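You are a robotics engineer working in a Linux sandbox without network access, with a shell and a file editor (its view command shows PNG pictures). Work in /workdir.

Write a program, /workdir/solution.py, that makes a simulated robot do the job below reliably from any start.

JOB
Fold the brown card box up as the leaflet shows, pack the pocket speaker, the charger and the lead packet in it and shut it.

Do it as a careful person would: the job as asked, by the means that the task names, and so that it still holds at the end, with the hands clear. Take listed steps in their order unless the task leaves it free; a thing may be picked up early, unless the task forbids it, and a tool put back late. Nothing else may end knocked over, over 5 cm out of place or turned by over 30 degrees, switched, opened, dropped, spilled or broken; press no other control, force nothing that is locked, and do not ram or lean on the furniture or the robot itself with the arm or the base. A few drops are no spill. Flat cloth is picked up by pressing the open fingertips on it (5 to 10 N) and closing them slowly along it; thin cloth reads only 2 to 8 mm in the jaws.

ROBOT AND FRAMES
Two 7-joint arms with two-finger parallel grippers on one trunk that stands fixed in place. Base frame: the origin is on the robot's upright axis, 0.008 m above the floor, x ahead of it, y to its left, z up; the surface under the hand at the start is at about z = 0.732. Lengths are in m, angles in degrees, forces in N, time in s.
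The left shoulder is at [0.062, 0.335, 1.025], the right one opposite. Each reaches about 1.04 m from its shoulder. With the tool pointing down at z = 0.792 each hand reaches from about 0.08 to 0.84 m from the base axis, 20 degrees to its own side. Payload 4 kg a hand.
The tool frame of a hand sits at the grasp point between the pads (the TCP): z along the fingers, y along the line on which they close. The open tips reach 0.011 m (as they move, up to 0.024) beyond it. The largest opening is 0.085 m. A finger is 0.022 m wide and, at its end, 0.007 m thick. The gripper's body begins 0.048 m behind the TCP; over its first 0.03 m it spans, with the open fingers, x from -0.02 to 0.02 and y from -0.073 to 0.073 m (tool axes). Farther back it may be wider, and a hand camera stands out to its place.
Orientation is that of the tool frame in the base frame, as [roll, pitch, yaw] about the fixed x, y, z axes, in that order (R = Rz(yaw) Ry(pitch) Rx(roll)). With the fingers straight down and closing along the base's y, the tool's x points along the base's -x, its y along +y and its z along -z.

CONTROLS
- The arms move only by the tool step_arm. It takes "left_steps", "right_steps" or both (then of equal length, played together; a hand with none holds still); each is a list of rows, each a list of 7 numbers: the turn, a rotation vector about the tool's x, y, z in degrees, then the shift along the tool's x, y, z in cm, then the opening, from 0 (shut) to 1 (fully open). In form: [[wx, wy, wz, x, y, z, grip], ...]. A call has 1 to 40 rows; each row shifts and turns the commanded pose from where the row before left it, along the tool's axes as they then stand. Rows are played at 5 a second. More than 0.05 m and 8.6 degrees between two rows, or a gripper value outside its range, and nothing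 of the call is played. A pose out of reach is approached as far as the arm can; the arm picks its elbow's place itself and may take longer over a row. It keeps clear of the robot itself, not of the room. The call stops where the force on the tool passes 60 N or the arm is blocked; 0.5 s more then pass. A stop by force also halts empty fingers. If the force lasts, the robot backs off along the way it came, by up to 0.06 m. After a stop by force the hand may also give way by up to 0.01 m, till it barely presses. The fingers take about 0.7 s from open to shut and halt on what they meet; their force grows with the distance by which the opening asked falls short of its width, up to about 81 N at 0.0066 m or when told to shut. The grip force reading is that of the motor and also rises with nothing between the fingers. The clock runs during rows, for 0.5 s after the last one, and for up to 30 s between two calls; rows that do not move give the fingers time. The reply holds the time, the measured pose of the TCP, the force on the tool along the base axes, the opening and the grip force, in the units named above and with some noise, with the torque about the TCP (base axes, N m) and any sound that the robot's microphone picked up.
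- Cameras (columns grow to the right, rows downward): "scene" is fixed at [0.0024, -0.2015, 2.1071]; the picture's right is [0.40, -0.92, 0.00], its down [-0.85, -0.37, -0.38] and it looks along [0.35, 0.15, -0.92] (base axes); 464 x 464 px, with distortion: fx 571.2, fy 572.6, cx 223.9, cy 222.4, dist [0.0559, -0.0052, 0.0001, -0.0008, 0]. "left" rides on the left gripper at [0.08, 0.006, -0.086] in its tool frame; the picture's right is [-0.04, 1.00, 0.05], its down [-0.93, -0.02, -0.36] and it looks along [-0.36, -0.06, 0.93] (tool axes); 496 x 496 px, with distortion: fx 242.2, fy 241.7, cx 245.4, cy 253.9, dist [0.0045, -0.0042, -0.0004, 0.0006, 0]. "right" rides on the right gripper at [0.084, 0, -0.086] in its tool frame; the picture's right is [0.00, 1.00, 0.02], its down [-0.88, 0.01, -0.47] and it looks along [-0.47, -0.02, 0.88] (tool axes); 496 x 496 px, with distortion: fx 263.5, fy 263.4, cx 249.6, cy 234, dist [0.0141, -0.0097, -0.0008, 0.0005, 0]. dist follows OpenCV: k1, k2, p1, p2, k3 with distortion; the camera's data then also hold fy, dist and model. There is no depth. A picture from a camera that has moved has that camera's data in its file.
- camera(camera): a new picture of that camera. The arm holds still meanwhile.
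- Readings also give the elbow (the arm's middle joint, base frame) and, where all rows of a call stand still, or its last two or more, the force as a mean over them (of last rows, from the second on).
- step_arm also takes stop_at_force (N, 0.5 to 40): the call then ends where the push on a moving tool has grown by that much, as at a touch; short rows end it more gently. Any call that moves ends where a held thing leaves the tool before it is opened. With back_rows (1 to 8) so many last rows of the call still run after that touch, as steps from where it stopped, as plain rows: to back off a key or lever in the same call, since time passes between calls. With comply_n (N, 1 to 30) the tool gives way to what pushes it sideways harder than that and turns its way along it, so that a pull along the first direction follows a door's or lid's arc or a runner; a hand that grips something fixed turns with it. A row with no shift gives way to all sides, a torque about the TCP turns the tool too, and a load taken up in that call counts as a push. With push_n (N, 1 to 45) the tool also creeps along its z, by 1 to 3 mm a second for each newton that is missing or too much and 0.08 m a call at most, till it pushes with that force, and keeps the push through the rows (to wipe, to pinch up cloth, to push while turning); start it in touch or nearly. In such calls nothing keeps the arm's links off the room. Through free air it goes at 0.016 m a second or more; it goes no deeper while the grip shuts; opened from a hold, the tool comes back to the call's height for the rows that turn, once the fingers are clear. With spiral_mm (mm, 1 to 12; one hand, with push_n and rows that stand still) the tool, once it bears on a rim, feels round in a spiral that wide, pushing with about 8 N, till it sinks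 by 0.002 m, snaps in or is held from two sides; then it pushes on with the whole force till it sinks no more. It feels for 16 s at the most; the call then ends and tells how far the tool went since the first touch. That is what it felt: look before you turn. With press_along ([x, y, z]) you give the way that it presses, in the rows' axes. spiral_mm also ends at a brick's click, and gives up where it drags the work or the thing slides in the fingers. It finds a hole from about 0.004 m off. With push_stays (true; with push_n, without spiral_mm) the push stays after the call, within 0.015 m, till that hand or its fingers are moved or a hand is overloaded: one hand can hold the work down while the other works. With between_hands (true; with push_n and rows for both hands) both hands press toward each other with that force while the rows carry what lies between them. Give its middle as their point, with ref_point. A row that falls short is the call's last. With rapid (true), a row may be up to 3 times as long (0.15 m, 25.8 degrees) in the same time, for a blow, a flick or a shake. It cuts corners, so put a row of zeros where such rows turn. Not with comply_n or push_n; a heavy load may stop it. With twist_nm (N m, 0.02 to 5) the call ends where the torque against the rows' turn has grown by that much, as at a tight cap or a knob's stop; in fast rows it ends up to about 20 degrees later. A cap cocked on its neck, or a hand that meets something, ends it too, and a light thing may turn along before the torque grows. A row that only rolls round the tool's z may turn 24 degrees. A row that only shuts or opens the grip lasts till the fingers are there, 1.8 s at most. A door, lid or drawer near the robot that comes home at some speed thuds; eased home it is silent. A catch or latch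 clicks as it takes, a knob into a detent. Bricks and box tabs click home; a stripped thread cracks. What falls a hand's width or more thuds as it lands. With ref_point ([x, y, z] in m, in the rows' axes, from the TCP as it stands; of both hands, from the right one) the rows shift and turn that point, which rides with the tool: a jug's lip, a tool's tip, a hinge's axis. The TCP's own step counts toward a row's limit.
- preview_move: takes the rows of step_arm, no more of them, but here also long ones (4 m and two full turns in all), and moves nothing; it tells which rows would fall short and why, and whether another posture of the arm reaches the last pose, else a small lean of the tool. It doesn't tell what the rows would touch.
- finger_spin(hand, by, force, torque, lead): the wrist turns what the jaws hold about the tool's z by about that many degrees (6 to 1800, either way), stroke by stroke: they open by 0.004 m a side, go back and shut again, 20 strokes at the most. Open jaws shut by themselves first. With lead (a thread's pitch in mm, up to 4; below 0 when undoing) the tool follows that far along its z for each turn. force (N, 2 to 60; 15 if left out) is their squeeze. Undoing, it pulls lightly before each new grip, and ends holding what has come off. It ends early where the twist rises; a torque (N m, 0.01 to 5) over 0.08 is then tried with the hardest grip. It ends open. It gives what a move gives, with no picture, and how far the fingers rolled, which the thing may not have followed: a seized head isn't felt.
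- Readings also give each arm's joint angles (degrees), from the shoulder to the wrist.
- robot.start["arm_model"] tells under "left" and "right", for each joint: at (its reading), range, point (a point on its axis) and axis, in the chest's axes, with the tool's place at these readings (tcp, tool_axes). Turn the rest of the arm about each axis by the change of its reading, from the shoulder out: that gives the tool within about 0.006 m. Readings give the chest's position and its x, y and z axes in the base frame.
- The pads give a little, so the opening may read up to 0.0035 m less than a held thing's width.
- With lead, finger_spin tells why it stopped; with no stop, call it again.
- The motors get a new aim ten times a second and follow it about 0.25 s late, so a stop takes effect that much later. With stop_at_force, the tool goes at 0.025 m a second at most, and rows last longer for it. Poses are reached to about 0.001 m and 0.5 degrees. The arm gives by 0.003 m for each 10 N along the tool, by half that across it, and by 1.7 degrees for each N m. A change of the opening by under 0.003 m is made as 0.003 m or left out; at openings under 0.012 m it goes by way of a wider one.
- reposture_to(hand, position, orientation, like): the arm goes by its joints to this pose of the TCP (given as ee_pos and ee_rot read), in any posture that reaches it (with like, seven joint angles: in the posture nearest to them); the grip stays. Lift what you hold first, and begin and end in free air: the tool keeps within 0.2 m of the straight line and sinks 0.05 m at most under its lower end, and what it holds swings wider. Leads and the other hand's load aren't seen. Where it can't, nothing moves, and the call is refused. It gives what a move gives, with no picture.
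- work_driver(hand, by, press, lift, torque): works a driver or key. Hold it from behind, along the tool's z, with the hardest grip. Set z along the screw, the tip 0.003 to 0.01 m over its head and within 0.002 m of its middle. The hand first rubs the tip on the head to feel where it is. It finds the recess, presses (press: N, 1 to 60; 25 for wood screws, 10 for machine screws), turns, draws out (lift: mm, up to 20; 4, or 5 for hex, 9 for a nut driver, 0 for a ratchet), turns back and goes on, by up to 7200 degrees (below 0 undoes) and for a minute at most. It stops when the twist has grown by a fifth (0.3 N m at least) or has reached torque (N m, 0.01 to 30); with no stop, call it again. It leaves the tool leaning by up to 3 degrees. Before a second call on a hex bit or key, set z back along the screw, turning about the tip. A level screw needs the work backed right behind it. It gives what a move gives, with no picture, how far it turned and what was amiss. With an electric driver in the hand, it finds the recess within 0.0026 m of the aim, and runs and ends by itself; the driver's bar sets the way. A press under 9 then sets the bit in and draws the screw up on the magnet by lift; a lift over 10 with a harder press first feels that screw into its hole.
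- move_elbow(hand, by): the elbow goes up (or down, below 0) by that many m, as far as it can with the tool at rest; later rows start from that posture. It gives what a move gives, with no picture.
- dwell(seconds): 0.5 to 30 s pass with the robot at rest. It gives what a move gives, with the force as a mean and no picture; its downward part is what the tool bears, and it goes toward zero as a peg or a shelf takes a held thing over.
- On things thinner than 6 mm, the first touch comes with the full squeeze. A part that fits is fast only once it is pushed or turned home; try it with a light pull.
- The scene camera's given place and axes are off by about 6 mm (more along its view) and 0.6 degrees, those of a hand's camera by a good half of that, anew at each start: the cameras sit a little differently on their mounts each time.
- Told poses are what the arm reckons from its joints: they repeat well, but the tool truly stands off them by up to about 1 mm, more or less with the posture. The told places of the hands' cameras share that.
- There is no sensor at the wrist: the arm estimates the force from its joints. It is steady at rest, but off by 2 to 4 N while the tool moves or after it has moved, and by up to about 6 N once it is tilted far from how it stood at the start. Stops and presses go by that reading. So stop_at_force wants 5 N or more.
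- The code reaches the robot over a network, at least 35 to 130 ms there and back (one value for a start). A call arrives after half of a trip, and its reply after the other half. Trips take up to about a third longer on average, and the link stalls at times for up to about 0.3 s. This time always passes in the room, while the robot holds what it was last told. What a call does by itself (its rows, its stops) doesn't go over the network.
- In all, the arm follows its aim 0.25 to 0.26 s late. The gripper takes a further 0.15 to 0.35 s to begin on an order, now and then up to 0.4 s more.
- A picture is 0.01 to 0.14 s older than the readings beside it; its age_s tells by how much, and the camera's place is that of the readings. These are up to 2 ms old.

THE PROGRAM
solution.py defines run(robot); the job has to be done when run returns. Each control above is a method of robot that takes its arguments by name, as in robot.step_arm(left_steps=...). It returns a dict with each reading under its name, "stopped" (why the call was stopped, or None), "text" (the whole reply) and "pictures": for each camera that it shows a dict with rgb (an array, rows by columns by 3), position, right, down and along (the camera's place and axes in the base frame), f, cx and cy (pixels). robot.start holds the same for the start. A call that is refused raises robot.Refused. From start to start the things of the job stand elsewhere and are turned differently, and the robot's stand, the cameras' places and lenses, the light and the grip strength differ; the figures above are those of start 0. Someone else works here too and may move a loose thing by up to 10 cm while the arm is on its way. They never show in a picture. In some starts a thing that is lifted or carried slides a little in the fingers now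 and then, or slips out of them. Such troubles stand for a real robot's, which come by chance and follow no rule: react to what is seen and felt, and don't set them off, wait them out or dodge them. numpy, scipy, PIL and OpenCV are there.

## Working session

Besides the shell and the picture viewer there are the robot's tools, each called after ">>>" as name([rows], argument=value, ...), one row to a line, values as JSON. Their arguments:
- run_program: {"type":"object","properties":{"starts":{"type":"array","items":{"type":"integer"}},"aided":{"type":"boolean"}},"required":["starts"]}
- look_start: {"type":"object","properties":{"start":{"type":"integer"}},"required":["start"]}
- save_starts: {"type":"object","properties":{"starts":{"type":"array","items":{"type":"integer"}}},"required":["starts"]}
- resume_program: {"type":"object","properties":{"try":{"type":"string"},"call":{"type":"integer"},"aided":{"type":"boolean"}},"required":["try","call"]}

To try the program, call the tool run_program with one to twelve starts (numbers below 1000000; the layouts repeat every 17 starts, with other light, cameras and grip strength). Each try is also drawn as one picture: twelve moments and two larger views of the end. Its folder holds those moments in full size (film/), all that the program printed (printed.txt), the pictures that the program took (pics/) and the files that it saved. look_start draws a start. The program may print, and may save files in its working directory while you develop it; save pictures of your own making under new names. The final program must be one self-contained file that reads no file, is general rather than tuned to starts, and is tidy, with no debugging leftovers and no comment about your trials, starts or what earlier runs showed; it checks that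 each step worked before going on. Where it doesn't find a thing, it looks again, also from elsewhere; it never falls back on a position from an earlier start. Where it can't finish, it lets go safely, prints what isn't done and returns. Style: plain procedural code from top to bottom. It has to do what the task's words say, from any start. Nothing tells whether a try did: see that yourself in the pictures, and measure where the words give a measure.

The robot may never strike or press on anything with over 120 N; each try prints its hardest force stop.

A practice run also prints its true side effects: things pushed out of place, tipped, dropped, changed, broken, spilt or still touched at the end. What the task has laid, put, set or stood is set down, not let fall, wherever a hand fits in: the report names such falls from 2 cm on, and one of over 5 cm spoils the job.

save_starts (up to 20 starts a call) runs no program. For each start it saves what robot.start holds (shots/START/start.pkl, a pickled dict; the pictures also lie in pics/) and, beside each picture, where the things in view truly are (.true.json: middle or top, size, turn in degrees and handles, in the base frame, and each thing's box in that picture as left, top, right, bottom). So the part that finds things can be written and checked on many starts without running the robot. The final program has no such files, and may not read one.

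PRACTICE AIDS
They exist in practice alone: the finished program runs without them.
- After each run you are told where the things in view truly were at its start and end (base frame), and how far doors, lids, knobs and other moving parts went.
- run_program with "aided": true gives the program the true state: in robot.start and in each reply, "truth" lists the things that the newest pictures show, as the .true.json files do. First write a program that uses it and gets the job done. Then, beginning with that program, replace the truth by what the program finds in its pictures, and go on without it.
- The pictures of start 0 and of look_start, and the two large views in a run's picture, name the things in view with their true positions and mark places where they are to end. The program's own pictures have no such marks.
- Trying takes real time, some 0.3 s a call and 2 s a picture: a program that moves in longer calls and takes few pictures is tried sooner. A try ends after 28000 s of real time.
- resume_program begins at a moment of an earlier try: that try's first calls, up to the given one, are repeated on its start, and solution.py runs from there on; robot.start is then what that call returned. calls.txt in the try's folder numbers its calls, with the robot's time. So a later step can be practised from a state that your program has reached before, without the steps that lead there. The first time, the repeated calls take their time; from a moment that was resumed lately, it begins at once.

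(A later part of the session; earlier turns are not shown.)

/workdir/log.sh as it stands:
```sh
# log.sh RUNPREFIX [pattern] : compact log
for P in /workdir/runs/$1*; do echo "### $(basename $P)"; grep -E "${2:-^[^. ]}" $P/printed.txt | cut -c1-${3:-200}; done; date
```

>>> run_program(starts=[68,70,71,72,73,75,76,78,79,80,81,82], aided=true)

```text
start 68: the program ran to its end; ended at 402 s after 201 calls; force stops 0; side effects: none; picture: runs/066_start68/film.png
truly, at the start (base frame, m): brown card box middle [0.373, 0.158, 0.734], turned -114.0 degrees; pocket speaker middle [0.613, 0.419, 0.742], turned 80.0 degrees; brown card box inside top [0.375, 0.158, 0.735], turned -114.0 degrees; charger middle [0.446, 0.357, 0.743], turned 79.0 degrees; lead packet middle [0.393, -0.126, 0.741], turned 163.0 degrees; brown card box right back ear middle [0.401, 0.027, 0.734], turned to 0.0 degrees (shut 90.0, open 0.0); brown card box right side middle [0.329, 0.058, 0.734], turned to 0.0 degrees (shut 90.0, open 0.0); brown card box right lid wing middle [0.476, 0.006, 0.734], turned to 0.0 degrees (shut 90.0, open 0.0); brown card box back wall middle [0.446, 0.126, 0.734], turned to -0.0 degrees (shut 90.0, open 0.0); brown card box right front ear middle [0.254, 0.091, 0.734], turned to -0.0 degrees (shut 90.0, open 0.0); brown card box lid middle [0.514, 0.097, 0.734], turned to -0.0 degrees (shut 90.0, open 0.0); brown card box front wall middle [0.3, 0.19, 0.734], turned to -0.0 degrees (shut 90.0, open 0.0); brown card box lid flap middle [0.577, 0.069, 0.734], turned to 0.0 degrees (shut 90.0, open 0.0); brown card box wall top middle [0.277, 0.2, 0.734], turned to -0.0 degrees (shut 90.0, open 0.0); brown card box inner wall middle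 [0.253, 0.211, 0.734], turned to -0.0 degrees (shut 90.0, open 0.0); brown card box left back ear middle [0.489, 0.227, 0.734], turned to 0.0 degrees (shut 90.0, open 0.0)
truly, at the end (base frame, m): brown card box middle [0.44, 0.283, 0.734], turned -99.0 degrees; pocket speaker middle [0.616, 0.438, 0.742], turned 80.0 degrees; brown card box inside top [0.441, 0.283, 0.735], turned -99.0 degrees; charger middle [0.485, 0.499, 0.743], turned 82.0 degrees; lead packet middle [0.393, -0.126, 0.741], turned 163.0 degrees; brown card box right side middle [0.425, 0.194, 0.756], turned to 79.9 degrees (shut 90.0, open 0.0); brown card box right back ear middle [0.503, 0.181, 0.756], turned to -1.0 degrees (shut 90.0, open 0.0); brown card box right front ear middle [0.344, 0.206, 0.756], turned to -1.0 degrees (shut 90.0, open 0.0); brown card box left side middle [0.457, 0.391, 0.734], turned to 0.0 degrees (shut 90.0, open 0.0); brown card box back wall middle [0.518, 0.27, 0.734], turned to 0.0 degrees (shut 90.0, open 0.0); brown card box front wall middle [0.361, 0.296, 0.734], turned to 0.0 degrees (shut 90.0, open 0.0); brown card box left front ear middle [0.376, 0.404, 0.734], turned to 0.0 degrees (shut 90.0, open 0.0); brown card box left back ear middle [0.535, 0.378, 0.734], turned to 0.0 degrees (shut 90.0, open 0.0); brown card box wall top middle [0.336, 0.3, 0.734], turned to -0.0 degrees (shut 90.0, open 0.0); brown card box inner wall middle [0.311, 0.304, 0.734], turned to -0.0 degrees (shut 90.0, open 0.0); brown card box lid middle [0.591, 0.259, 0.734], turned to -0.0 degrees (shut 90.0, open 0.0)
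truly, parts that move: brown card box right back ear turns from 90 (shut) to 0 (open) degrees: 0 at the start, -3.4 to 0 on the way, -1 at the end; brown card box right side turns from 90 (shut) to 0 (open) degrees: 0 at the start, 0 to 136.1 on the way, 79.9 at the end; brown card box right lid wing turns from 90 (shut) to 0 (open) degrees: 0 at the start, 0 to 0 on the way, 0 at the end; brown card box back wall turns from 90 (shut) to 0 (open) degrees: -0 at the start, -0 to -0 on the way, 0 at the end; brown card box right front ear turns from 90 (shut) to 0 (open) degrees: -0 at the start, -3.4 to -0 on the way, -1 at the end; brown card box lid turns from 90 (shut) to 0 (open) degrees: -0 at the start, -0 to -0 on the way, -0 at the end; brown card box front wall turns from 90 (shut) to 0 (open) degrees: -0 at the start, -0 to -0 on the way, 0 at the end; brown card box lid flap turns from 90 (shut) to 0 (open) degrees: 0 at the start, 0 to 0 on the way, 0 at the end

start 70: the program ran to its end; ended at 269 s after 218 calls; force stops 0; side effects: none; picture: runs/066_start70/film.png
truly, at the start (base frame, m): brown card box middle [0.522, -0.073, 0.739], turned -73.0 degrees; pocket speaker middle [0.576, -0.282, 0.747], turned 86.0 degrees; brown card box inside top [0.523, -0.072, 0.74], turned -73.0 degrees; charger middle [0.408, 0.163, 0.747], turned 19.0 degrees; lead packet middle [0.563, 0.164, 0.746], turned 63.0 degrees; brown card box right front ear middle [0.476, -0.201, 0.739], turned to -0.0 degrees (shut 90.0, open 0.0); brown card box right side middle [0.554, -0.177, 0.739], turned to 0.0 degrees (shut 90.0, open 0.0); brown card box left back ear middle [0.565, 0.054, 0.739], turned to 0.0 degrees (shut 90.0, open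 0.0); brown card box front wall middle [0.446, -0.096, 0.739], turned to -0.0 degrees (shut 90.0, open 0.0); brown card box wall top middle [0.421, -0.104, 0.739], turned to -0.0 degrees (shut 90.0, open 0.0); brown card box left side middle [0.489, 0.031, 0.739], turned to 0.0 degrees (shut 90.0, open 0.0); brown card box right back ear middle [0.629, -0.154, 0.739], turned to 0.0 degrees (shut 90.0, open 0.0); brown card box inner wall middle [0.397, -0.111, 0.739], turned to 0.0 degrees (shut 90.0, open 0.0); brown card box left lid wing middle [0.641, 0.067, 0.739], turned to 0.0 degrees (shut 90.0, open 0.0); brown card box back wall middle [0.597, -0.049, 0.739], turned to -0.0 degrees (shut 90.0, open 0.0); brown card box left front ear middle [0.411, 0.007, 0.739], turned to -0.0 degrees (shut 90.0, open 0.0)
truly, at the end (base frame, m): brown card box middle [0.522, -0.073, 0.739], turned -73.0 degrees; pocket speaker middle [0.576, -0.282, 0.747], turned 86.0 degrees; brown card box inside top [0.523, -0.072, 0.74], turned -73.0 degrees; charger middle [0.45, 0.274, 0.747], turned 19.0 degrees; lead packet middle [0.563, 0.164, 0.746], turned 63.0 degrees; brown card box left back ear middle [0.565, 0.054, 0.739], turned to 0.0 degrees (shut 90.0, open 0.0); brown card box left lid wing middle [0.642, 0.067, 0.739], turned to 0.0 degrees (shut 90.0, open 0.0); brown card box left side middle [0.489, 0.031, 0.739], turned to 0.0 degrees (shut 90.0, open 0.0); brown card box back wall middle [0.597, -0.049, 0.739], turned to 0.0 degrees (shut 90.0, open 0.0); brown card box lid middle [0.668, -0.028, 0.739], turned to -0.0 degrees (shut 90.0, open 0.0); brown card box left front ear middle [0.411, 0.007, 0.739], turned to 0.0 degrees (shut 90.0, open 0.0);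 brown card box lid flap middle [0.735, -0.007, 0.739], turned to -0.0 degrees (shut 90.0, open 0.0); brown card box front wall middle [0.446, -0.096, 0.739], turned to 0.0 degrees (shut 90.0, open 0.0); brown card box wall top middle [0.421, -0.104, 0.739], turned to -0.0 degrees (shut 90.0, open 0.0); brown card box right lid wing middle [0.7, -0.121, 0.739], turned to 0.0 degrees (shut 90.0, open 0.0); brown card box inner wall middle [0.397, -0.111, 0.739], turned to -0.0 degrees (shut 90.0, open 0.0)
truly, parts that move: brown card box right front ear turns from 90 (shut) to 0 (open) degrees: -0 at the start, -0 to -0 on the way, 0 at the end; brown card box right side turns from 90 (shut) to 0 (open) degrees: 0 at the start, 0 to 0 on the way, 0 at the end; brown card box left back ear turns from 90 (shut) to 0 (open) degrees: 0 at the start, 0 to 0 on the way, 0 at the end; brown card box front wall turns from 90 (shut) to 0 (open) degrees: -0 at the start, -0 to -0 on the way, 0 at the end; brown card box wall top turns from 90 (shut) to 0 (open) degrees: -0 at the start, -0 to -0 on the way, -0 at the end; brown card box left side turns from 90 (shut) to 0 (open) degrees: 0 at the start, 0 to 0 on the way, 0 at the end; brown card box right back ear turns from 90 (shut) to 0 (open) degrees: 0 at the start, 0 to 0 on the way, 0 at the end; brown card box inner wall turns from 90 (shut) to 0 (open) degrees: 0 at the start, 0 to 0 on the way, -0 at the end

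start 71: the program ran to its end; ended at 782 s after 495 calls; force stops 0; side effects: none; picture: runs/066_start71/film.png
truly, at the start (base frame, m): brown card box middle [0.368, 0.115, 0.743], turned -79.0 degrees; pocket speaker middle [0.352, 0.42, 0.752], turned 169.0 degrees; brown card box inside top [0.37, 0.115, 0.745], turned -79.0 degrees; charger middle [0.384, -0.169, 0.751], turned 139.0 degrees; lead packet middle [0.541, 0.297, 0.751], turned -149.0 degrees; brown card box right side middle [0.389, 0.008, 0.743], turned to 0.0 degrees (shut 90.0, open 0.0); brown card box right front ear middle [0.309, -0.008, 0.743], turned to -0.0 degrees (shut 90.0, open 0.0); brown card box right back ear middle [0.466, 0.023, 0.743], turned to 0.0 degrees (shut 90.0, open 0.0); brown card box front wall middle [0.29, 0.099, 0.743], turned to -0.0 degrees (shut 90.0, open 0.0); brown card box left lid wing middle [0.502, 0.241, 0.743], turned to 0.0 degrees (shut 90.0, open 0.0); brown card box left back ear middle [0.424, 0.237, 0.743], turned to 0.0 degrees (shut 90.0, open 0.0); brown card box wall top middle [0.265, 0.094, 0.743], turned to -0.0 degrees (shut 90.0, open 0.0); brown card box back wall middle [0.446, 0.13, 0.743], turned to -0.0 degrees (shut 90.0, open 0.0); brown card box inner wall middle [0.24, 0.09, 0.743], turned to 0.0 degrees (shut 90.0, open 0.0); brown card box right lid wing middle [0.54, 0.049, 0.743], turned to 0.0 degrees (shut 90.0, open 0.0); brown card box left side middle [0.347, 0.222, 0.743], turned to 0.0 degrees (shut 90.0, open 0.0)
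truly, at the end (base frame, m): brown card box middle [0.421, 0.225, 0.743], turned -85.0 degrees; pocket speaker middle [0.423, 0.268, 0.755], turned 145.0 degrees; brown card box inside top [0.423, 0.225, 0.745], turned -85.0 degrees; charger middle [0.428, 0.175, 0.754], turned 95.0 degrees; lead packet middle [0.557, 0.428, 0.751], turned -149.0 degrees; brown card box left lid wing middle [0.55, 0.319, 0.804], turned to 91.8 degrees (shut 90.0, open 0.0); brown card box lid flap middle [0.606, 0.242, 0.831], turned to 68.1 degrees (shut 90.0, open 0.0); brown card box left back ear middle [0.469, 0.291, 0.766], turned to 89.2 degrees (shut 90.0, open 0.0); brown card box lid middle [0.563, 0.238, 0.789], turned to 0.4 degrees (shut 90.0, open 0.0); brown card box left side middle [0.413, 0.312, 0.766], turned to 89.4 degrees (shut 90.0, open 0.0); brown card box back wall middle [0.498, 0.232, 0.754], turned to 27.9 degrees (shut 90.0, open 0.0); brown card box right lid wing middle [0.565, 0.156, 0.804], turned to 90.3 degrees (shut 90.0, open 0.0); brown card box wall top middle [0.368, 0.22, 0.789], turned to 79.6 degrees (shut 90.0, open 0.0); brown card box right back ear middle [0.48, 0.169, 0.766], turned to 88.5 degrees (shut 90.0, open 0.0); brown card box front wall middle [0.365, 0.22, 0.766], turned to 89.5 degrees (shut 90.0, open 0.0); brown card box right side middle [0.429, 0.139, 0.766], turned to 89.3 degrees (shut 90.0, open 0.0)
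truly, parts that move: brown card box right side turns from 90 (shut) to 0 (open) degrees: 0 at the start, 0 to 134.8 on the way, 89.3 at the end; brown card box right front ear turns from 90 (shut) to 0 (open) degrees: -0 at the start, -1.2 to 153.4 on the way, 89.6 at the end; brown card box right back ear turns from 90 (shut) to 0 (open) degrees: 0 at the start, -1.2 to 151.5 on the way, 88.5 at the end; brown card box front wall turns from 90 (shut) to 0 (open) degrees: -0 at the start, -0 to 90.8 on the way, 89.5 at the end; brown card box left lid wing turns from 90 (shut) to 0 (open) degrees: 0 at the start, -0.4 to 157.1 on the way, 91.8 at the end; brown card box left back ear turns from 90 (shut) to 0 (open) degrees: 0 at the start, -2.9 to 153.3 on the way, 89.2 at the end; brown card box wall top turns from 90 (shut) to 0 (open) degrees: -0 at the start, -0 to 92.3 on the way, 79.6 at the end; brown card box back wall turns from 90 (shut) to 0 (open) degrees: -0 at the start, -0.3 to 88.4 on the way, 27.9 at the end

start 72: the program ran to its end; ended at 686 s after 387 calls; force stops 0; side effects: none; picture: runs/066_start72/film.png
truly, at the start (base frame, m): brown card box middle [0.455, -0.12, 0.75], turned -90.0 degrees; pocket speaker middle [0.477, -0.316, 0.759], turned 159.0 degrees; brown card box inside top [0.456, -0.12, 0.752], turned -90.0 degrees; charger middle [0.417, 0.074, 0.759], turned -78.0 degrees; lead packet middle [0.46, 0.143, 0.758], turned 138.0 degrees; brown card box left back ear middle [0.533, -0.011, 0.75], turned to 0.0 degrees (shut 90.0, open 0.0); brown card box left side middle [0.455, -0.011, 0.75], turned to 0.0 degrees (shut 90.0, open 0.0); brown card box left lid wing middle [0.611, -0.022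, 0.75], turned to 0.0 degrees (shut 90.0, open 0.0); brown card box right side middle [0.455, -0.229, 0.75], turned to 0.0 degrees (shut 90.0, open 0.0); brown card box right back ear middle [0.533, -0.229, 0.75], turned to 0.0 degrees (shut 90.0, open 0.0); brown card box left front ear middle [0.373, -0.011, 0.75], turned to -0.0 degrees (shut 90.0, open 0.0); brown card box right front ear middle [0.373, -0.229, 0.75], turned to -0.0 degrees (shut 90.0, open 0.0); brown card box right lid wing middle [0.61, -0.218, 0.75], turned to 0.0 degrees (shut 90.0, open 0.0); brown card box back wall middle [0.534, -0.12, 0.75], turned to -0.0 degrees (shut 90.0, open 0.0); brown card box front wall middle [0.375, -0.12, 0.75], turned to -0.0 degrees (shut 90.0, open 0.0); brown card box lid middle [0.608, -0.12, 0.75], turned to -0.0 degrees (shut 90.0, open 0.0)
truly, at the end (base frame, m): brown card box inside top [0.493, -0.014, 0.752], turned -86.0 degrees; brown card box right lid wing middle [0.502, -0.096, 0.778], turned to 89.3 degrees (shut 90.0, open 0.0); brown card box left lid wing middle [0.49, 0.068, 0.778], turned to 92.2 degrees (shut 90.0, open 0.0); brown card box right side middle [0.498, -0.1, 0.773], turned to 89.2 degrees (shut 90.0, open 0.0); brown card box left side middle [0.485, 0.072, 0.773], turned to 90.0 degrees (shut 90.0, open 0.0); brown card box lid middle [0.498, -0.013, 0.795], turned to 92.7 degrees (shut 90.0, open 0.0); brown card box wall top middle [0.438, -0.018, 0.796], turned to 80.4 degrees (shut 90.0, open 0.0); brown card box back wall middle [0.549, -0.01, 0.773], turned to 88.0 degrees (shut 90.0, open 0.0); brown card box lid flap middle [0.446, -0.017, 0.776], turned to 87.0 degrees (shut 90.0, open 0.0); brown card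 box inner wall middle [0.442, -0.018, 0.774], turned to 98.5 degrees (shut 90.0, open 0.0); brown card box front wall middle [0.435, -0.018, 0.773], turned to 89.4 degrees (shut 90.0, open 0.0)
truly, parts that move: brown card box left back ear turns from 90 (shut) to 0 (open) degrees: 0 at the start, -1.5 to 152.2 on the way, 89.4 at the end; brown card box left side turns from 90 (shut) to 0 (open) degrees: 0 at the start, 0 to 135.1 on the way, 90 at the end; brown card box left lid wing turns from 90 (shut) to 0 (open) degrees: 0 at the start, -0.3 to 156.8 on the way, 92.2 at the end; brown card box right side turns from 90 (shut) to 0 (open) degrees: 0 at the start, 0 to 136 on the way, 89.2 at the end; brown card box right back ear turns from 90 (shut) to 0 (open) degrees: 0 at the start, -3.2 to 153.1 on the way, 89.4 at the end; brown card box left front ear turns from 90 (shut) to 0 (open) degrees: -0 at the start, -1.6 to 152.9 on the way, 89.6 at the end; brown card box right front ear turns from 90 (shut) to 0 (open) degrees: -0 at the start, -3.2 to 154.4 on the way, 89.6 at the end; brown card box right lid wing turns from 90 (shut) to 0 (open) degrees: 0 at the start, 0 to 152.2 on the way, 89.3 at the end

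start 73: the program ran to its end; ended at 855 s after 522 calls; force stops 0; side effects: none; picture: runs/066_start73/film.png
truly, at the start (base frame, m): brown card box middle [0.541, -0.096, 0.735], turned 100.0 degrees; pocket speaker middle [0.643, 0.076, 0.743], turned 144.0 degrees; brown card box inside top [0.54, -0.096, 0.736], turned 100.0 degrees; charger middle [0.464, 0.148, 0.743], turned -159.0 degrees; lead packet middle [0.326, -0.302, 0.743], turned -171.0 degrees; brown card box left back ear middle [0.483, -0.217, 0.735], turned to 0.0 degrees (shut 90.0, open 0.0); brown card box left side middle [0.56, -0.203, 0.735], turned to 0.0 degrees (shut 90.0, open 0.0); brown card box left lid wing middle [0.405, -0.219, 0.735], turned to 0.0 degrees (shut 90.0, open 0.0); brown card box back wall middle [0.463, -0.109, 0.735], turned to -0.0 degrees (shut 90.0, open 0.0); brown card box right side middle [0.522, 0.012, 0.735], turned to 0.0 degrees (shut 90.0, open 0.0); brown card box right front ear middle [0.603, 0.026, 0.735], turned to -0.0 degrees (shut 90.0, open 0.0); brown card box lid middle [0.39, -0.122, 0.735], turned to -0.0 degrees (shut 90.0, open 0.0); brown card box left front ear middle [0.641, -0.189, 0.735], turned to -0.0 degrees (shut 90.0, open 0.0); brown card box right back ear middle [0.445, -0.002, 0.735], turned to 0.0 degrees (shut 90.0, open 0.0); brown card box front wall middle [0.62, -0.082, 0.735], turned to -0.0 degrees (shut 90.0, open 0.0); brown card box lid flap middle [0.322, -0.134, 0.735], turned to 0.0 degrees (shut 90.0, open 0.0)
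truly, at the end (base frame, m): brown card box middle [0.472, 0.029, 0.735], turned -93.0 degrees; pocket speaker middle [0.479, 0.069, 0.746], turned 111.0 degrees; brown card box inside top [0.473, 0.029, 0.736], turned -93.0 degrees; charger middle [0.471, -0.028, 0.746], turned -93.0 degrees; lead packet middle [0.326, -0.303, 0.743], turned -171.0 degrees; leaflet middle [0.539, -0.53, 0.866], turned -86.0 degrees; brown card box right side middle [0.467, -0.058, 0.758], turned to 88.9 degrees (shut 90.0, open 0.0); brown card box right back ear middle [0.521, -0.035, 0.758], turned to 90.5 degrees (shut 90.0, open 0.0); brown card box wall top middle [0.418, 0.032, 0.781], turned to 71.5 degrees (shut 90.0, open 0.0); brown card box front wall middle [0.415, 0.032, 0.758], turned to 89.7 degrees (shut 90.0, open 0.0); brown card box inner wall middle [0.422, 0.031, 0.76], turned to 107.2 degrees (shut 90.0, open 0.0); brown card box right lid wing middle [0.603, -0.06, 0.797], turned to 90.0 degrees (shut 90.0, open 0.0); brown card box back wall middle [0.548, 0.025, 0.746], turned to 28.6 degrees (shut 90.0, open 0.0)
truly, parts that move: brown card box left back ear turns from 90 (shut) to 0 (open) degrees: 0 at the start, -3.7 to 152.7 on the way, 88.8 at the end; brown card box left side turns from 90 (shut) to 0 (open) degrees: 0 at the start, 0 to 136.2 on the way, 88.9 at the end; brown card box left lid wing turns from 90 (shut) to 0 (open) degrees: 0 at the start, -0.1 to 152.9 on the way, 89.9 at the end; brown card box back wall turns from 90 (shut) to 0 (open) degrees: -0 at the start, -0.4 to 88.5 on the way, 28.6 at the end; brown card box right side turns from 90 (shut) to 0 (open) degrees: 0 at the start, 0 to 136 on the way, 88.9 at the end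; brown card box right front ear turns from 90 (shut) to 0 (open) degrees: -0 at the start, -3.3 to 154.7 on the way, 89.6 at the end; brown card box lid turns from 90 (shut) to 0 (open) degrees: -0 at the start, -0.5 to 8.2 on the way, 0.6 at the end; brown card box left front ear turns from 90 (shut) to 0 (open) degrees: -0 at the start, -3.8 to 153.4 on the way, 89.6 at the end

start 75: the program ran to its end; ended at 815 s after 500 calls; force stops 0; side effects: none; picture: runs/066_start75/film.png
truly, at the start (base frame, m): brown card box middle [0.416, 0.137, 0.734], turned 104.0 degrees; pocket speaker middle [0.462, -0.221, 0.743], turned 131.0 degrees; brown card box inside top [0.414, 0.136, 0.735], turned 104.0 degrees; charger middle [0.247, 0.335, 0.742], turned -124.0 degrees; lead packet middle [0.462, 0.435, 0.741], turned 6.0 degrees; leaflet middle [0.658, -0.208, 0.865], turned -88.0 degrees; brown card box right front ear middle [0.469, 0.262, 0.734], turned to -0.0 degrees (shut 90.0, open 0.0); wash basket middle [0.667, -0.64, 0.772], turned -85.0 degrees; brown card box right side middle [0.389, 0.243, 0.734], turned to 0.0 degrees (shut 90.0, open 0.0)
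truly, at the end (base frame, m): brown card box middle [0.424, 0.23, 0.734], turned -103.0 degrees; pocket speaker middle [0.439, 0.269, 0.746], turned -91.0 degrees; brown card box inside top [0.425, 0.229, 0.735], turned -103.0 degrees; charger middle [0.415, 0.176, 0.745], turned -103.0 degrees; lead packet middle [0.461, 0.485, 0.741], turned 6.0 degrees; brown card box left side middle [0.443, 0.314, 0.756], turned to 90.1 degrees (shut 90.0, open 0.0); brown card box left lid wing middle [0.575, 0.279, 0.794], turned to 90.0 degrees (shut 90.0, open 0.0); brown card box left back ear middle [0.49, 0.277, 0.756], turned to 87.8 degrees (shut 90.0, open 0.0); brown card box wall top middle [0.372, 0.242, 0.779], turned to 90.0 degrees (shut 90.0, open 0.0); brown card box front wall middle [0.368, 0.242, 0.756], turned to 89.4 degrees (shut 90.0, open 0.0); brown card box back wall middle [0.499, 0.213, 0.744], turned to 27.7 degrees (shut 90.0, open 0.0); brown card box lid middle [0.562, 0.198, 0.779], turned to 0.5 degrees (shut 90.0, open 0.0); brown card box lid flap middle [0.604, 0.189, 0.821], turned to 67.9 degrees (shut 90.0, open 0.0); brown card box right back ear middle [0.462, 0.158, 0.756], turned to 89.3 degrees (shut 90.0, open 0.0); brown card box right side middle [0.405, 0.145, 0.756], turned to 89.7 degrees (shut 90.0, open 0.0); brown card box right lid wing middle [0.539, 0.12, 0.794], turned to 91.8 degrees (shut 90.0, open 0.0)
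truly, parts that move: brown card box right front ear turns from 90 (shut) to 0 (open) degrees: -0 at the start, -0.6 to 153.3 on the way, 89.6 at the end; brown card box right side turns from 90 (shut) to 0 (open) degrees: 0 at the start, 0 to 134.5 on the way, 89.7 at the end; brown card box right back ear turns from 90 (shut) to 0 (open) degrees: 0 at the start, -0.6 to 152.7 on the way, 89.3 at the end; brown card box right lid wing turns from 90 (shut) to 0 (open) degrees: 0 at the start, 0 to 157.7 on the way, 91.8 at the end; brown card box front wall turns from 90 (shut) to 0 (open) degrees: -0 at the start, -0 to 90.6 on the way, 89.4 at the end; brown card box wall top turns from 90 (shut) to 0 (open) degrees: -0 at the start, -0 to 97.6 on the way, 90 at the end; brown card box inner wall turns from 90 (shut) to 0 (open) degrees: -0 at the start, -8.7 to 108.6 on the way, 89.1 at the end; brown card box left front ear turns from 90 (shut) to 0 (open) degrees: -0 at the start, -4.1 to 153.2 on the way, 89.6 at the end

start 76: the program ran to its end; ended at 848 s after 506 calls; force stops 0; side effects: none; picture: runs/066_start76/film.png
truly, at the start (base frame, m): brown card box middle [0.632, 0.032, 0.747], turned -98.0 degrees; pocket speaker middle [0.669, -0.266, 0.757], turned 41.0 degrees; brown card box inside top [0.634, 0.032, 0.749], turned -98.0 degrees; charger middle [0.601, 0.291, 0.755], turned -102.0 degrees; lead packet middle [0.738, 0.21, 0.754], turned -112.0 degrees; brown card box right front ear middle [0.537, -0.065, 0.747], turned to -0.0 degrees (shut 90.0, open 0.0); brown card box right side middle [0.618, -0.076, 0.747], turned to 0.0 degrees (shut 90.0, open 0.0); brown card box left front ear middle [0.565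, 0.151, 0.747], turned to -0.0 degrees (shut 90.0, open 0.0); brown card box inner wall middle [0.503, 0.049, 0.747], turned to 0.0 degrees (shut 90.0, open 0.0); brown card box wall top middle [0.528, 0.046, 0.747], turned to -0.0 degrees (shut 90.0, open 0.0); brown card box right back ear middle [0.696, -0.086, 0.747], turned to 0.0 degrees (shut 90.0, open 0.0); brown card box front wall middle [0.553, 0.043, 0.747], turned to -0.0 degrees (shut 90.0, open 0.0); brown card box left side middle [0.646, 0.141, 0.747], turned to 0.0 degrees (shut 90.0, open 0.0); brown card box right lid wing middle [0.774, -0.085, 0.747], turned to 0.0 degrees (shut 90.0, open 0.0); brown card box back wall middle [0.711, 0.022, 0.747], turned to -0.0 degrees (shut 90.0, open 0.0); leaflet middle [0.845, -0.4, 0.878], turned -94.0 degrees
truly, at the end (base frame, m): brown card box middle [0.566, 0.078, 0.747], turned -83.0 degrees; pocket speaker middle [0.669, -0.266, 0.757], turned 41.0 degrees; brown card box inside top [0.568, 0.079, 0.749], turned -83.0 degrees; charger middle [0.601, 0.291, 0.755], turned -102.0 degrees; lead packet middle [0.724, 0.286, 0.754], turned -112.0 degrees; leaflet middle [0.845, -0.4, 0.878], turned -94.0 degrees; brown card box right lid wing middle [0.712, 0.015, 0.808], turned to 90.5 degrees (shut 90.0, open 0.0); brown card box right side middle [0.578, -0.008, 0.77], turned to 88.8 degrees (shut 90.0, open 0.0); brown card box right back ear middle [0.628, 0.024, 0.77], turned to 87.8 degrees (shut 90.0, open 0.0); brown card box lid flap middle [0.75, 0.102, 0.835], turned to 67.9 degrees (shut 90.0, open 0.0); brown card box lid middle [0.707, 0.096, 0.793], turned to 0.6 degrees (shut 90.0, open 0.0); brown card box back wall middle [0.642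, 0.088, 0.758], turned to 27.9 degrees (shut 90.0, open 0.0); brown card box wall top middle [0.513, 0.072, 0.793], turned to 76.2 degrees (shut 90.0, open 0.0); brown card box front wall middle [0.51, 0.071, 0.77], turned to 89.5 degrees (shut 90.0, open 0.0)
truly, parts that move: brown card box right front ear turns from 90 (shut) to 0 (open) degrees: -0 at the start, -1.7 to 152.8 on the way, 89.6 at the end; brown card box right side turns from 90 (shut) to 0 (open) degrees: 0 at the start, 0 to 135.2 on the way, 88.8 at the end; brown card box left front ear turns from 90 (shut) to 0 (open) degrees: -0 at the start, -1.8 to 154.5 on the way, 89.6 at the end; brown card box inner wall turns from 90 (shut) to 0 (open) degrees: 0 at the start, -1.8 to 124.2 on the way, 102.6 at the end; brown card box wall top turns from 90 (shut) to 0 (open) degrees: -0 at the start, -0 to 82.3 on the way, 76.2 at the end; brown card box right back ear turns from 90 (shut) to 0 (open) degrees: 0 at the start, -1.7 to 150.5 on the way, 87.8 at the end; brown card box front wall turns from 90 (shut) to 0 (open) degrees: -0 at the start, -0 to 90.7 on the way, 89.5 at the end; brown card box left side turns from 90 (shut) to 0 (open) degrees: 0 at the start, 0 to 135.2 on the way, 89.8 at the end

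start 78: the program ran to its end; ended at 782 s after 488 calls; force stops 0; side effects: none; picture: runs/066_start78/film.png
truly, at the start (base frame, m): brown card box middle [0.487, 0.029, 0.744], turned 1.0 degrees; pocket speaker middle [0.512, 0.335, 0.752], turned -23.0 degrees; brown card box inside top [0.487, 0.031, 0.745], turned 1.0 degrees; charger middle [0.645, 0.251, 0.752], turned -104.0 degrees; lead packet middle [0.448, -0.256, 0.751], turned 144.0 degrees; brown card box inner wall middle [0.489, -0.102, 0.744], turned to 0.0 degrees (shut 90.0, open 0.0); brown card box wall top middle [0.489, -0.076, 0.744], turned to -0.0 degrees (shut 90.0, open 0.0); brown card box front wall middle [0.488, -0.05, 0.744], turned to -0.0 degrees (shut 90.0, open 0.0); brown card box right front ear middle [0.597, -0.051, 0.744], turned to -0.0 degrees (shut 90.0, open 0.0); brown card box left front ear middle [0.379, -0.055, 0.744], turned to -0.0 degrees (shut 90.0, open 0.0); brown card box right side middle [0.596, 0.031, 0.744], turned to 0.0 degrees (shut 90.0, open 0.0); leaflet middle [0.662, -0.358, 0.875], turned -96.0 degrees; brown card box lid flap middle [0.483, 0.252, 0.744], turned to 0.0 degrees (shut 90.0, open 0.0); brown card box lid middle [0.485, 0.182, 0.744], turned to -0.0 degrees (shut 90.0, open 0.0); brown card box left side middle [0.378, 0.027, 0.744], turned to 0.0 degrees (shut 90.0, open 0.0); brown card box right lid wing middle [0.583, 0.186, 0.744], turned to 0.0 degrees (shut 90.0, open 0.0)
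truly, at the end (base frame, m): brown card box middle [0.482, 0.158, 0.744], turned -90.0 degrees; pocket speaker middle [0.487, 0.201, 0.755], turned -54.0 degrees; brown card box inside top [0.483, 0.158, 0.745], turned -90.0 degrees; charger middle [0.487, 0.104, 0.755], turned -90.0 degrees; lead packet middle [0.448, -0.256, 0.751], turned 144.0 degrees; leaflet middle [0.662, -0.358, 0.875], turned -96.0 degrees; brown card box right side middle [0.482, 0.071, 0.766], turned to 89.7 degrees (shut 90.0, open 0.0); brown card box right lid wing middle [0.619, 0.077, 0.805], turned to 89.9 degrees (shut 90.0, open 0.0); brown card box right back ear middle [0.535, 0.097, 0.766], turned to 90.0 degrees (shut 90.0, open 0.0); brown card box left side middle [0.481, 0.244, 0.766], turned to 90.1 degrees (shut 90.0, open 0.0); brown card box wall top middle [0.428, 0.158, 0.789], turned to 89.9 degrees (shut 90.0, open 0.0); brown card box left lid wing middle [0.618, 0.241, 0.805], turned to 90.6 degrees (shut 90.0, open 0.0); brown card box left back ear middle [0.535, 0.219, 0.766], turned to 89.1 degrees (shut 90.0, open 0.0); brown card box inner wall middle [0.432, 0.158, 0.767], turned to 89.2 degrees (shut 90.0, open 0.0)
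truly, parts that move: brown card box inner wall turns from 90 (shut) to 0 (open) degrees: 0 at the start, -5.4 to 108.7 on the way, 89.2 at the end; brown card box wall top turns from 90 (shut) to 0 (open) degrees: -0 at the start, -0 to 97.7 on the way, 89.9 at the end; brown card box front wall turns from 90 (shut) to 0 (open) degrees: -0 at the start, -0 to 90.6 on the way, 89.4 at the end; brown card box right front ear turns from 90 (shut) to 0 (open) degrees: -0 at the start, -3.4 to 154.8 on the way, 89.6 at the end; brown card box left front ear turns from 90 (shut) to 0 (open) degrees: -0 at the start, -5 to 153.5 on the way, 89.6 at the end; brown card box right side turns from 90 (shut) to 0 (open) degrees: 0 at the start, 0 to 136 on the way, 89.7 at the end; brown card box lid flap turns from 90 (shut) to 0 (open) degrees: 0 at the start, -0.6 to 117.1 on the way, 67.7 at the end; brown card box lid turns from 90 (shut) to 0 (open) degrees: -0 at the start, -0 to 9.3 on the way, 0.6 at the end

start 79: the program ran to its end; ended at 616 s after 319 calls; force stops 0; side effects: none; picture: runs/066_start79/film.png
truly, at the start (base frame, m): brown card box middle [0.436, 0.179, 0.733], turned -179.0 degrees; pocket speaker middle [0.32, 0.449, 0.741], turned 99.0 degrees; brown card box inside top [0.436, 0.177, 0.734], turned -179.0 degrees; charger middle [0.416, 0.492, 0.742], turned 25.0 degrees; lead packet middle [0.571, -0.105, 0.741], turned 8.0 degrees; brown card box right lid wing middle [0.341, 0.021, 0.733], turned to 0.0 degrees (shut 90.0, open 0.0); brown card box right back ear middle [0.329, 0.098, 0.733], turned to 0.0 degrees (shut 90.0, open 0.0); brown card box back wall middle [0.438, 0.1, 0.733], turned to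 -0.0 degrees (shut 90.0, open 0.0); brown card box lid middle [0.439, 0.026, 0.733], turned to -0.0 degrees (shut 90.0, open 0.0); brown card box right side middle [0.327, 0.176, 0.733], turned to 0.0 degrees (shut 90.0, open 0.0); brown card box lid flap middle [0.441, -0.044, 0.733], turned to 0.0 degrees (shut 90.0, open 0.0); brown card box left lid wing middle [0.538, 0.025, 0.733], turned to 0.0 degrees (shut 90.0, open 0.0); brown card box left back ear middle [0.547, 0.103, 0.733], turned to 0.0 degrees (shut 90.0, open 0.0); brown card box right front ear middle [0.325, 0.258, 0.733], turned to -0.0 degrees (shut 90.0, open 0.0); brown card box front wall middle [0.434, 0.258, 0.733], turned to -0.0 degrees (shut 90.0, open 0.0); brown card box left side middle [0.545, 0.181, 0.733], turned to 0.0 degrees (shut 90.0, open 0.0)
truly, at the end (base frame, m): brown card box left lid wing middle [0.442, 0.294, 0.764], turned to 90.2 degrees (shut 90.0, open 0.0); brown card box right lid wing middle [0.427, 0.131, 0.764], turned to 91.0 degrees (shut 90.0, open 0.0); brown card box left side middle [0.438, 0.299, 0.756], turned to 89.1 degrees (shut 90.0, open 0.0); brown card box right side middle [0.422, 0.126, 0.756], turned to 89.3 degrees (shut 90.0, open 0.0); brown card box lid middle [0.438, 0.212, 0.78], turned to 90.6 degrees (shut 90.0, open 0.0); brown card box wall top middle [0.377, 0.217, 0.778], turned to 86.5 degrees (shut 90.0, open 0.0); brown card box back wall middle [0.488, 0.207, 0.756], turned to 87.0 degrees (shut 90.0, open 0.0); brown card box lid flap middle [0.385, 0.217, 0.764], turned to 88.5 degrees (shut 90.0, open 0.0); brown card box inner wall middle [0.381, 0.217, 0.756], turned to 92.6 degrees (shut 90.0, open 0.0); brown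 card box front wall middle [0.374, 0.218, 0.756], turned to 89.3 degrees (shut 90.0, open 0.0); leaflet middle [0.781, -0.116, 0.864], turned -78.0 degrees
truly, parts that move: brown card box right lid wing turns from 90 (shut) to 0 (open) degrees: 0 at the start, 0 to 155 on the way, 91 at the end; brown card box right back ear turns from 90 (shut) to 0 (open) degrees: 0 at the start, -1.4 to 154.4 on the way, 89.3 at the end; brown card box back wall turns from 90 (shut) to 0 (open) degrees: -0 at the start, -0.3 to 90.5 on the way, 87 at the end; brown card box lid turns from 90 (shut) to 0 (open) degrees: -0 at the start, -0 to 90.7 on the way, 90.6 at the end; brown card box right side turns from 90 (shut) to 0 (open) degrees: 0 at the start, 0 to 135 on the way, 89.3 at the end; brown card box lid flap turns from 90 (shut) to 0 (open) degrees: 0 at the start, -1 to 117.3 on the way, 88.5 at the end; brown card box left lid wing turns from 90 (shut) to 0 (open) degrees: 0 at the start, -0.1 to 153.6 on the way, 90.2 at the end; brown card box left back ear turns from 90 (shut) to 0 (open) degrees: 0 at the start, -2.7 to 152.4 on the way, 89.3 at the end

start 80: the program ran to its end; ended at 656 s after 375 calls; force stops 0; side effects: none; picture: runs/066_start80/film.png
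truly, at the start (base frame, m): brown card box middle [0.401, 0.016, 0.75], turned -92.0 degrees; pocket speaker middle [0.557, 0.189, 0.759], turned 122.0 degrees; brown card box inside top [0.403, 0.016, 0.751], turned -92.0 degrees; charger middle [0.687, 0.013, 0.759], turned 120.0 degrees; lead packet middle [0.315, -0.213, 0.758], turned -29.0 degrees; brown card box right back ear middle [0.476, -0.095, 0.75], turned to 0.0 degrees (shut 90.0, open 0.0); brown card box right lid wing middle [0.553, -0.087, 0.75], turned to 0.0 degrees (shut 90.0, open 0.0); leaflet middle [0.61, -0.48, 0.881], turned -104.0 degrees; brown card box left back ear middle [0.483, 0.122, 0.75], turned to 0.0 degrees (shut 90.0, open 0.0); brown card box left lid wing middle [0.56, 0.109, 0.75], turned to 0.0 degrees (shut 90.0, open 0.0); brown card box right side middle [0.397, -0.093, 0.75], turned to 0.0 degrees (shut 90.0, open 0.0); brown card box left side middle [0.405, 0.125, 0.75], turned to 0.0 degrees (shut 90.0, open 0.0); brown card box back wall middle [0.48, 0.014, 0.75], turned to -0.0 degrees (shut 90.0, open 0.0); brown card box lid middle [0.554, 0.011, 0.75], turned to -0.0 degrees (shut 90.0, open 0.0); brown card box left front ear middle [0.323, 0.128, 0.75], turned to -0.0 degrees (shut 90.0, open 0.0); brown card box right front ear middle [0.315, -0.09, 0.75], turned to -0.0 degrees (shut 90.0, open 0.0)
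truly, at the end (base frame, m): brown card box right lid wing middle [0.474, -0.02, 0.781], turned to 92.3 degrees (shut 90.0, open 0.0); brown card box left lid wing middle [0.464, 0.142, 0.781], turned to 91.6 degrees (shut 90.0, open 0.0); brown card box right side middle [0.471, -0.026, 0.773], turned to 89.3 degrees (shut 90.0, open 0.0); brown card box left side middle [0.459, 0.147, 0.773], turned to 89.3 degrees (shut 90.0, open 0.0); brown card box lid middle [0.472, 0.061, 0.797], turned to 90.8 degrees (shut 90.0, open 0.0); brown card box wall top middle [0.412, 0.057, 0.796], turned to 77.8 degrees (shut 90.0, open 0.0); brown card box back wall middle [0.523, 0.064, 0.773], turned to 87.0 degrees (shut 90.0, open 0.0); brown card box lid flap middle [0.42, 0.058, 0.781], turned to 88.4 degrees (shut 90.0, open 0.0); brown card box inner wall middle [0.415, 0.057, 0.774], turned to 101.1 degrees (shut 90.0, open 0.0); brown card box front wall middle [0.408, 0.057, 0.773], turned to 89.5 degrees (shut 90.0, open 0.0)
truly, parts that move: brown card box right back ear turns from 90 (shut) to 0 (open) degrees: 0 at the start, -2.2 to 150.9 on the way, 89.3 at the end; brown card box right lid wing turns from 90 (shut) to 0 (open) degrees: 0 at the start, 0 to 157.8 on the way, 92.3 at the end; brown card box left back ear turns from 90 (shut) to 0 (open) degrees: 0 at the start, -3.5 to 152.6 on the way, 89.3 at the end; brown card box left lid wing turns from 90 (shut) to 0 (open) degrees: 0 at the start, 0 to 156.5 on the way, 91.6 at the end; brown card box right side turns from 90 (shut) to 0 (open) degrees: 0 at the start, 0 to 135.5 on the way, 89.3 at the end; brown card box left side turns from 90 (shut) to 0 (open) degrees: 0 at the start, 0 to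 136.1 on the way, 89.3 at the end; brown card box back wall turns from 90 (shut) to 0 (open) degrees: -0 at the start, -0.4 to 90.5 on the way, 87 at the end; brown card box lid turns from 90 (shut) to 0 (open) degrees: -0 at the start, -0 to 91.3 on the way, 90.8 at the end

start 81: the program ran to its end; ended at 688 s after 376 calls; force stops 0; side effects: none; picture: runs/066_start81/film.png
truly, at the start (base frame, m): brown card box middle [0.452, 0.083, 0.735], turned -120.0 degrees; pocket speaker middle [0.598, 0.235, 0.744], turned 71.0 degrees; brown card box inside top [0.453, 0.082, 0.737], turned -120.0 degrees; charger middle [0.517, 0.339, 0.744], turned 125.0 degrees; lead packet middle [0.518, -0.254, 0.743], turned 162.0 degrees; brown card box left front ear middle [0.436, 0.218, 0.735], turned to -0.0 degrees (shut 90.0, open 0.0); brown card box right lid wing middle [0.537, -0.08, 0.735], turned to 0.0 degrees (shut 90.0, open 0.0); brown card box left side middle [0.506, 0.177, 0.735], turned to 0.0 degrees (shut 90.0, open 0.0); leaflet middle [0.663, -0.348, 0.866], turned -92.0 degrees; brown card box right back ear middle [0.465, -0.051, 0.735], turned to 0.0 degrees (shut 90.0, open 0.0); brown card box lid middle [0.584, 0.006, 0.735], turned to -0.0 degrees (shut 90.0, open 0.0); brown card box lid flap middle [0.644, -0.029, 0.735], turned to 0.0 degrees (shut 90.0, open 0.0); brown card box left back ear middle [0.574, 0.137, 0.735], turned to 0.0 degrees (shut 90.0, open 0.0); brown card box right side middle [0.397, -0.012, 0.735], turned to 0.0 degrees (shut 90.0, open 0.0); brown card box back wall middle [0.52, 0.043, 0.735], turned to -0.0 degrees (shut 90.0, open 0.0); brown card box wall top middle [0.361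, 0.135, 0.735], turned to -0.0 degrees (shut 90.0, open 0.0)
truly, at the end (base frame, m): brown card box left lid wing middle [0.478, 0.269, 0.763], turned to 88.1 degrees (shut 90.0, open 0.0); brown card box right lid wing middle [0.461, 0.106, 0.763], turned to 94.9 degrees (shut 90.0, open 0.0); brown card box left side middle [0.474, 0.273, 0.758], turned to 89.4 degrees (shut 90.0, open 0.0); brown card box right back ear middle [0.511, 0.12, 0.758], turned to 89.4 degrees (shut 90.0, open 0.0); brown card box right side middle [0.455, 0.101, 0.758], turned to 89.4 degrees (shut 90.0, open 0.0); brown card box lid middle [0.471, 0.186, 0.779], turned to 94.0 degrees (shut 90.0, open 0.0); brown card box wall top middle [0.411, 0.193, 0.78], turned to 86.6 degrees (shut 90.0, open 0.0); brown card box back wall middle [0.522, 0.181, 0.758], turned to 87.3 degrees (shut 90.0, open 0.0); brown card box lid flap middle [0.419, 0.192, 0.76], turned to 85.6 degrees (shut 90.0, open 0.0); brown card box inner wall middle [0.415, 0.192, 0.758], turned to 92.5 degrees (shut 90.0, open 0.0); brown card box front wall middle [0.408, 0.193, 0.758], turned to 89.3 degrees (shut 90.0, open 0.0)
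truly, parts that move: brown card box left front ear turns from 90 (shut) to 0 (open) degrees: -0 at the start, -2.3 to 151.1 on the way, 89.6 at the end; brown card box right lid wing turns from 90 (shut) to 0 (open) degrees: 0 at the start, 0 to 163 on the way, 94.9 at the end; brown card box left side turns from 90 (shut) to 0 (open) degrees: 0 at the start, 0 to 135.5 on the way, 89.4 at the end; brown card box right back ear turns from 90 (shut) to 0 (open) degrees: 0 at the start, -1.5 to 152.8 on the way, 89.4 at the end; brown card box lid turns from 90 (shut) to 0 (open) degrees: -0 at the start, -0.1 to 94 on the way, 94 at the end; brown card box lid flap turns from 90 (shut) to 0 (open) degrees: 0 at the start, -0.4 to 117.4 on the way, 85.6 at the end; brown card box left back ear turns from 90 (shut) to 0 (open) degrees: 0 at the start, -2.3 to 150.2 on the way, 89.4 at the end; brown card box right side turns from 90 (shut) to 0 (open) degrees: 0 at the start, 0 to 135 on the way, 89.4 at the end

start 82: the program ran to its end; ended at 214 s after 163 calls; force stops 0; side effects: none; picture: runs/066_start82/film.png
truly, at the start (base frame, m): brown card box middle [0.548, -0.146, 0.742], turned -83.0 degrees; pocket speaker middle [0.374, 0.043, 0.75], turned 81.0 degrees; brown card box inside top [0.55, -0.145, 0.743], turned -83.0 degrees; charger middle [0.539, 0.088, 0.75], turned 34.0 degrees; lead packet middle [0.424, -0.332, 0.749], turned 0.0 degrees; brown card box left side middle [0.535, -0.037, 0.742], turned to 0.0 degrees (shut 90.0, open 0.0); brown card box left back ear middle [0.613, -0.028, 0.742], turned to 0.0 degrees (shut 90.0, open 0.0); brown card box left front ear middle [0.454, -0.047, 0.742], turned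 to -0.0 degrees (shut 90.0, open 0.0); brown card box right front ear middle [0.479, -0.263, 0.742], turned to -0.0 degrees (shut 90.0, open 0.0); brown card box left lid wing middle [0.691, -0.03, 0.742], turned to 0.0 degrees (shut 90.0, open 0.0); brown card box right side middle [0.561, -0.254, 0.742], turned to 0.0 degrees (shut 90.0, open 0.0); brown card box wall top middle [0.443, -0.158, 0.742], turned to -0.0 degrees (shut 90.0, open 0.0); brown card box inner wall middle [0.418, -0.161, 0.742], turned to 0.0 degrees (shut 90.0, open 0.0); brown card box front wall middle [0.469, -0.155, 0.742], turned to -0.0 degrees (shut 90.0, open 0.0); brown card box back wall middle [0.627, -0.136, 0.742], turned to -0.0 degrees (shut 90.0, open 0.0); brown card box right back ear middle [0.639, -0.245, 0.742], turned to 0.0 degrees (shut 90.0, open 0.0)
truly, at the end (base frame, m): brown card box middle [0.548, -0.146, 0.742], turned -83.0 degrees; pocket speaker middle [0.445, 0.23, 0.75], turned 81.0 degrees; brown card box inside top [0.55, -0.145, 0.743], turned -83.0 degrees; lead packet middle [0.424, -0.332, 0.749], turned 0.0 degrees; leaflet middle [0.589, -0.573, 0.873], turned -106.0 degrees; brown card box right side middle [0.561, -0.254, 0.742], turned to 0.0 degrees (shut 90.0, open 0.0); brown card box right front ear middle [0.479, -0.263, 0.742], turned to -0.0 degrees (shut 90.0, open 0.0); brown card box right back ear middle [0.639, -0.245, 0.742], turned to 0.0 degrees (shut 90.0, open 0.0); brown card box front wall middle [0.469, -0.155, 0.742], turned to -0.0 degrees (shut 90.0, open 0.0); brown card box wall top middle [0.443, -0.158, 0.742], turned to -0.0 degrees (shut 90.0, open 0.0); brown card box inner wall middle [0.418, -0.161, 0.742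], turned to -0.0 degrees (shut 90.0, open 0.0); brown card box right lid wing middle [0.714, -0.225, 0.742], turned to 0.0 degrees (shut 90.0, open 0.0); brown card box back wall middle [0.627, -0.136, 0.742], turned to 0.0 degrees (shut 90.0, open 0.0)
truly, parts that move: brown card box left side turns from 90 (shut) to 0 (open) degrees: 0 at the start, 0 to 0 on the way, 0 at the end; brown card box left back ear turns from 90 (shut) to 0 (open) degrees: 0 at the start, 0 to 0 on the way, 0 at the end; brown card box left front ear turns from 90 (shut) to 0 (open) degrees: -0 at the start, -0 to -0 on the way, -0 at the end; brown card box right front ear turns from 90 (shut) to 0 (open) degrees: -0 at the start, -0 to -0 on the way, -0 at the end; brown card box left lid wing turns from 90 (shut) to 0 (open) degrees: 0 at the start, 0 to 0 on the way, 0 at the end; brown card box right side turns from 90 (shut) to 0 (open) degrees: 0 at the start, 0 to 0 on the way, 0 at the end; brown card box wall top turns from 90 (shut) to 0 (open) degrees: -0 at the start, -0 to -0 on the way, -0 at the end; brown card box inner wall turns from 90 (shut) to 0 (open) degrees: 0 at the start, 0 to 0 on the way, -0 at the end
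```

```bash
cd /workdir; ./log.sh 066 '^(>>|[a-z]|St|CH|Tr|END)' 110
```

```text
### 066_start68
the left side's edge does not come up; trying again
the left side's edge does not come up; trying again
Stopped, as the left side's edge does not come up. Not done: folding the left side, folding the right ears, fo
END 201 t=402 RS80 RFE-1 RBE-1 err[-7.3 3.3 0.6 0.1] t0
### 066_start70
the lead packet is not between the fingers; trying again
the lead packet is not between the fingers; trying again
Stopped, as the lead packet is not between the fingers. Not done: bringing the box round, folding the right si
END 218 t=269  err[1.3 -0.6 0.7 -0.1] t0
### 066_start71
>> 203 ['heard: click, click']
the lead packet is not between the fingers; trying again
the lead packet is not between the fingers; trying again
Stopped, as the lead packet is not between the fingers. Not done: packing the lead packet, shutting the box
END 495 t=782 FW90 WT80 IW99 BW28 FLA68 RS89 RFE90 RBE88 RW90 LS89 LFE90 LBE89 LW92 err[1.1 0.0 -0.2 -0.2] t0
### 066_start72
>> 189 ['stopped in row 12 (right hand): the held thing left the tool; the commanded pose is now the measured 
>> 201 ['heard: click, click']
END 387 t=686 FW89 WT80 IW98 BW88 LID93 FLA87 RS89 RFE90 RBE89 RW89 LS90 LFE90 LBE89 LW92 err[-0.6 -0.0 -0.1 -
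### 066_start73
>> 203 ['stopped in row 3 (right hand): the held thing left the tool; the commanded pose is now the measured o
>> 214 ['heard: click, click']
the lead packet is not between the fingers; trying again
the lead packet is not between the fingers; trying again
Stopped, as the lead packet is not between the fingers. Not done: packing the lead packet, shutting the box
END 522 t=855 FW90 WT72 IW107 BW29 LID1 FLA68 RS89 RFE90 RBE90 RW90 LS89 LFE90 LBE89 LW90 err[-0.5 0.7 0.2 -0.
### 066_start75
>> 199 ['stopped in row 12 (right hand): the held thing left the tool; the commanded pose is now the measured 
>> 205 ['heard: click, click']
the lead packet is not between the fingers; trying again
the lead packet is not between the fingers; trying again
Stopped, as the lead packet is not between the fingers. Not done: packing the lead packet, shutting the box
END 500 t=815 FW89 WT90 IW89 BW28 FLA68 RS90 RFE90 RBE89 RW92 LS90 LFE90 LBE88 LW90 err[-0.3 0.0 0.6 -0.1] t0
### 066_start76
>> 177 ['heard: click, click']
the pocket speaker can't be made out; trying again
the pocket speaker can't be made out; trying again
Stopped, as the pocket speaker can't be made out. Not done: packing the pocket speaker, packing the charger, p
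END 506 t=848 FW90 WT76 IW103 BW28 LID1 FLA68 RS89 RFE90 RBE88 RW90 LS90 LFE90 LBE89 LW90 err[1.4 -0.3 -0.2 -0
### 066_start78
>> 187 ['stopped in row 12 (right hand): the held thing left the tool; the commanded pose is now the measured 
>> 193 ['heard: click, click']
the lead packet is not between the fingers; trying again
the lead packet is not between the fingers; trying again
Stopped, as the lead packet is not between the fingers. Not done: packing the lead packet, shutting the box
END 488 t=782 FW89 WT90 IW89 BW28 LID1 FLA68 RS90 RFE90 RBE90 RW90 LS90 LFE90 LBE89 LW91 err[-0.3 -0.4 0.4 -0.
### 066_start79
>> 144 ['heard: click, click']
END 319 t=616 FW89 WT86 IW93 BW87 LID91 FLA88 RS89 RFE90 RBE89 RW91 LS89 LFE90 LBE89 LW90 err[0.2 -1.2 0.2 0.3
### 066_start80
>> 187 ['stopped in row 12 (right hand): the held thing left the tool; the commanded pose is now the measured 
>> 196 ['heard: click, click']
END 375 t=656 FW90 WT78 IW101 BW87 LID91 FLA88 RS89 RFE90 RBE89 RW92 LS89 LFE90 LBE89 LW92 err[-0.4 -0.8 0.1 0
### 066_start81
>> 193 ['heard: click, click']
END 376 t=688 FW89 WT87 IW92 BW87 LID94 FLA86 RS89 RFE90 RBE89 RW95 LS89 LFE90 LBE89 LW88 err[0.4 -1.3 0.1 0.4
### 066_start82
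the pocket speaker is not to be found; trying again
the pocket speaker is not to be found; trying again
Stopped, as the pocket speaker is not to be found. Not done: bringing the box round, folding the right side, f
END 163 t=214  err[0.4 0.6 0.5 0.5] t0
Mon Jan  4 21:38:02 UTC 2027
```

```bash
cd /workdir && cat tmp/g.py; python3 tmp/g.py 066_start70 | cut -c1-420 | head -8;  python3 tmp/g.py 066_start76 | cut -c1-420 | head -8
```

```text
import glob,re,sys
for f in sorted(glob.glob(f'runs/{sys.argv[1]}*/printed.txt')):
    seq=[];out=[]
    for l in open(f):
        m=re.search(r'(set_jaws|pick_up|pack|set_down|park):\d+ [LR]\[.*? w([\d.]+)/(\d+)',l)
        if m and m[1]=='set_jaws': seq.append(f'{m[2]}/{m[3]}')
        elif m and seq: out.append(f'n{len(seq)//2} '+' '.join(seq[::2][-3:])+f' >{m[3]}'); seq=[]
        elif m and out and m[1] in('pack','park'): out[-1]+=f'>{m[3]}'
    print(f[14:17],' | '.join(out))
70/ n4 46.5/0 44.7/5 44.7/20 >20>20 | n23 66.5/0 66.5/0 66.5/0 >0 | n23 66.5/0 66.5/0 66.5/0 >0
76/ n8 64.0/0 62.7/0 62.7/2 >2>2
```

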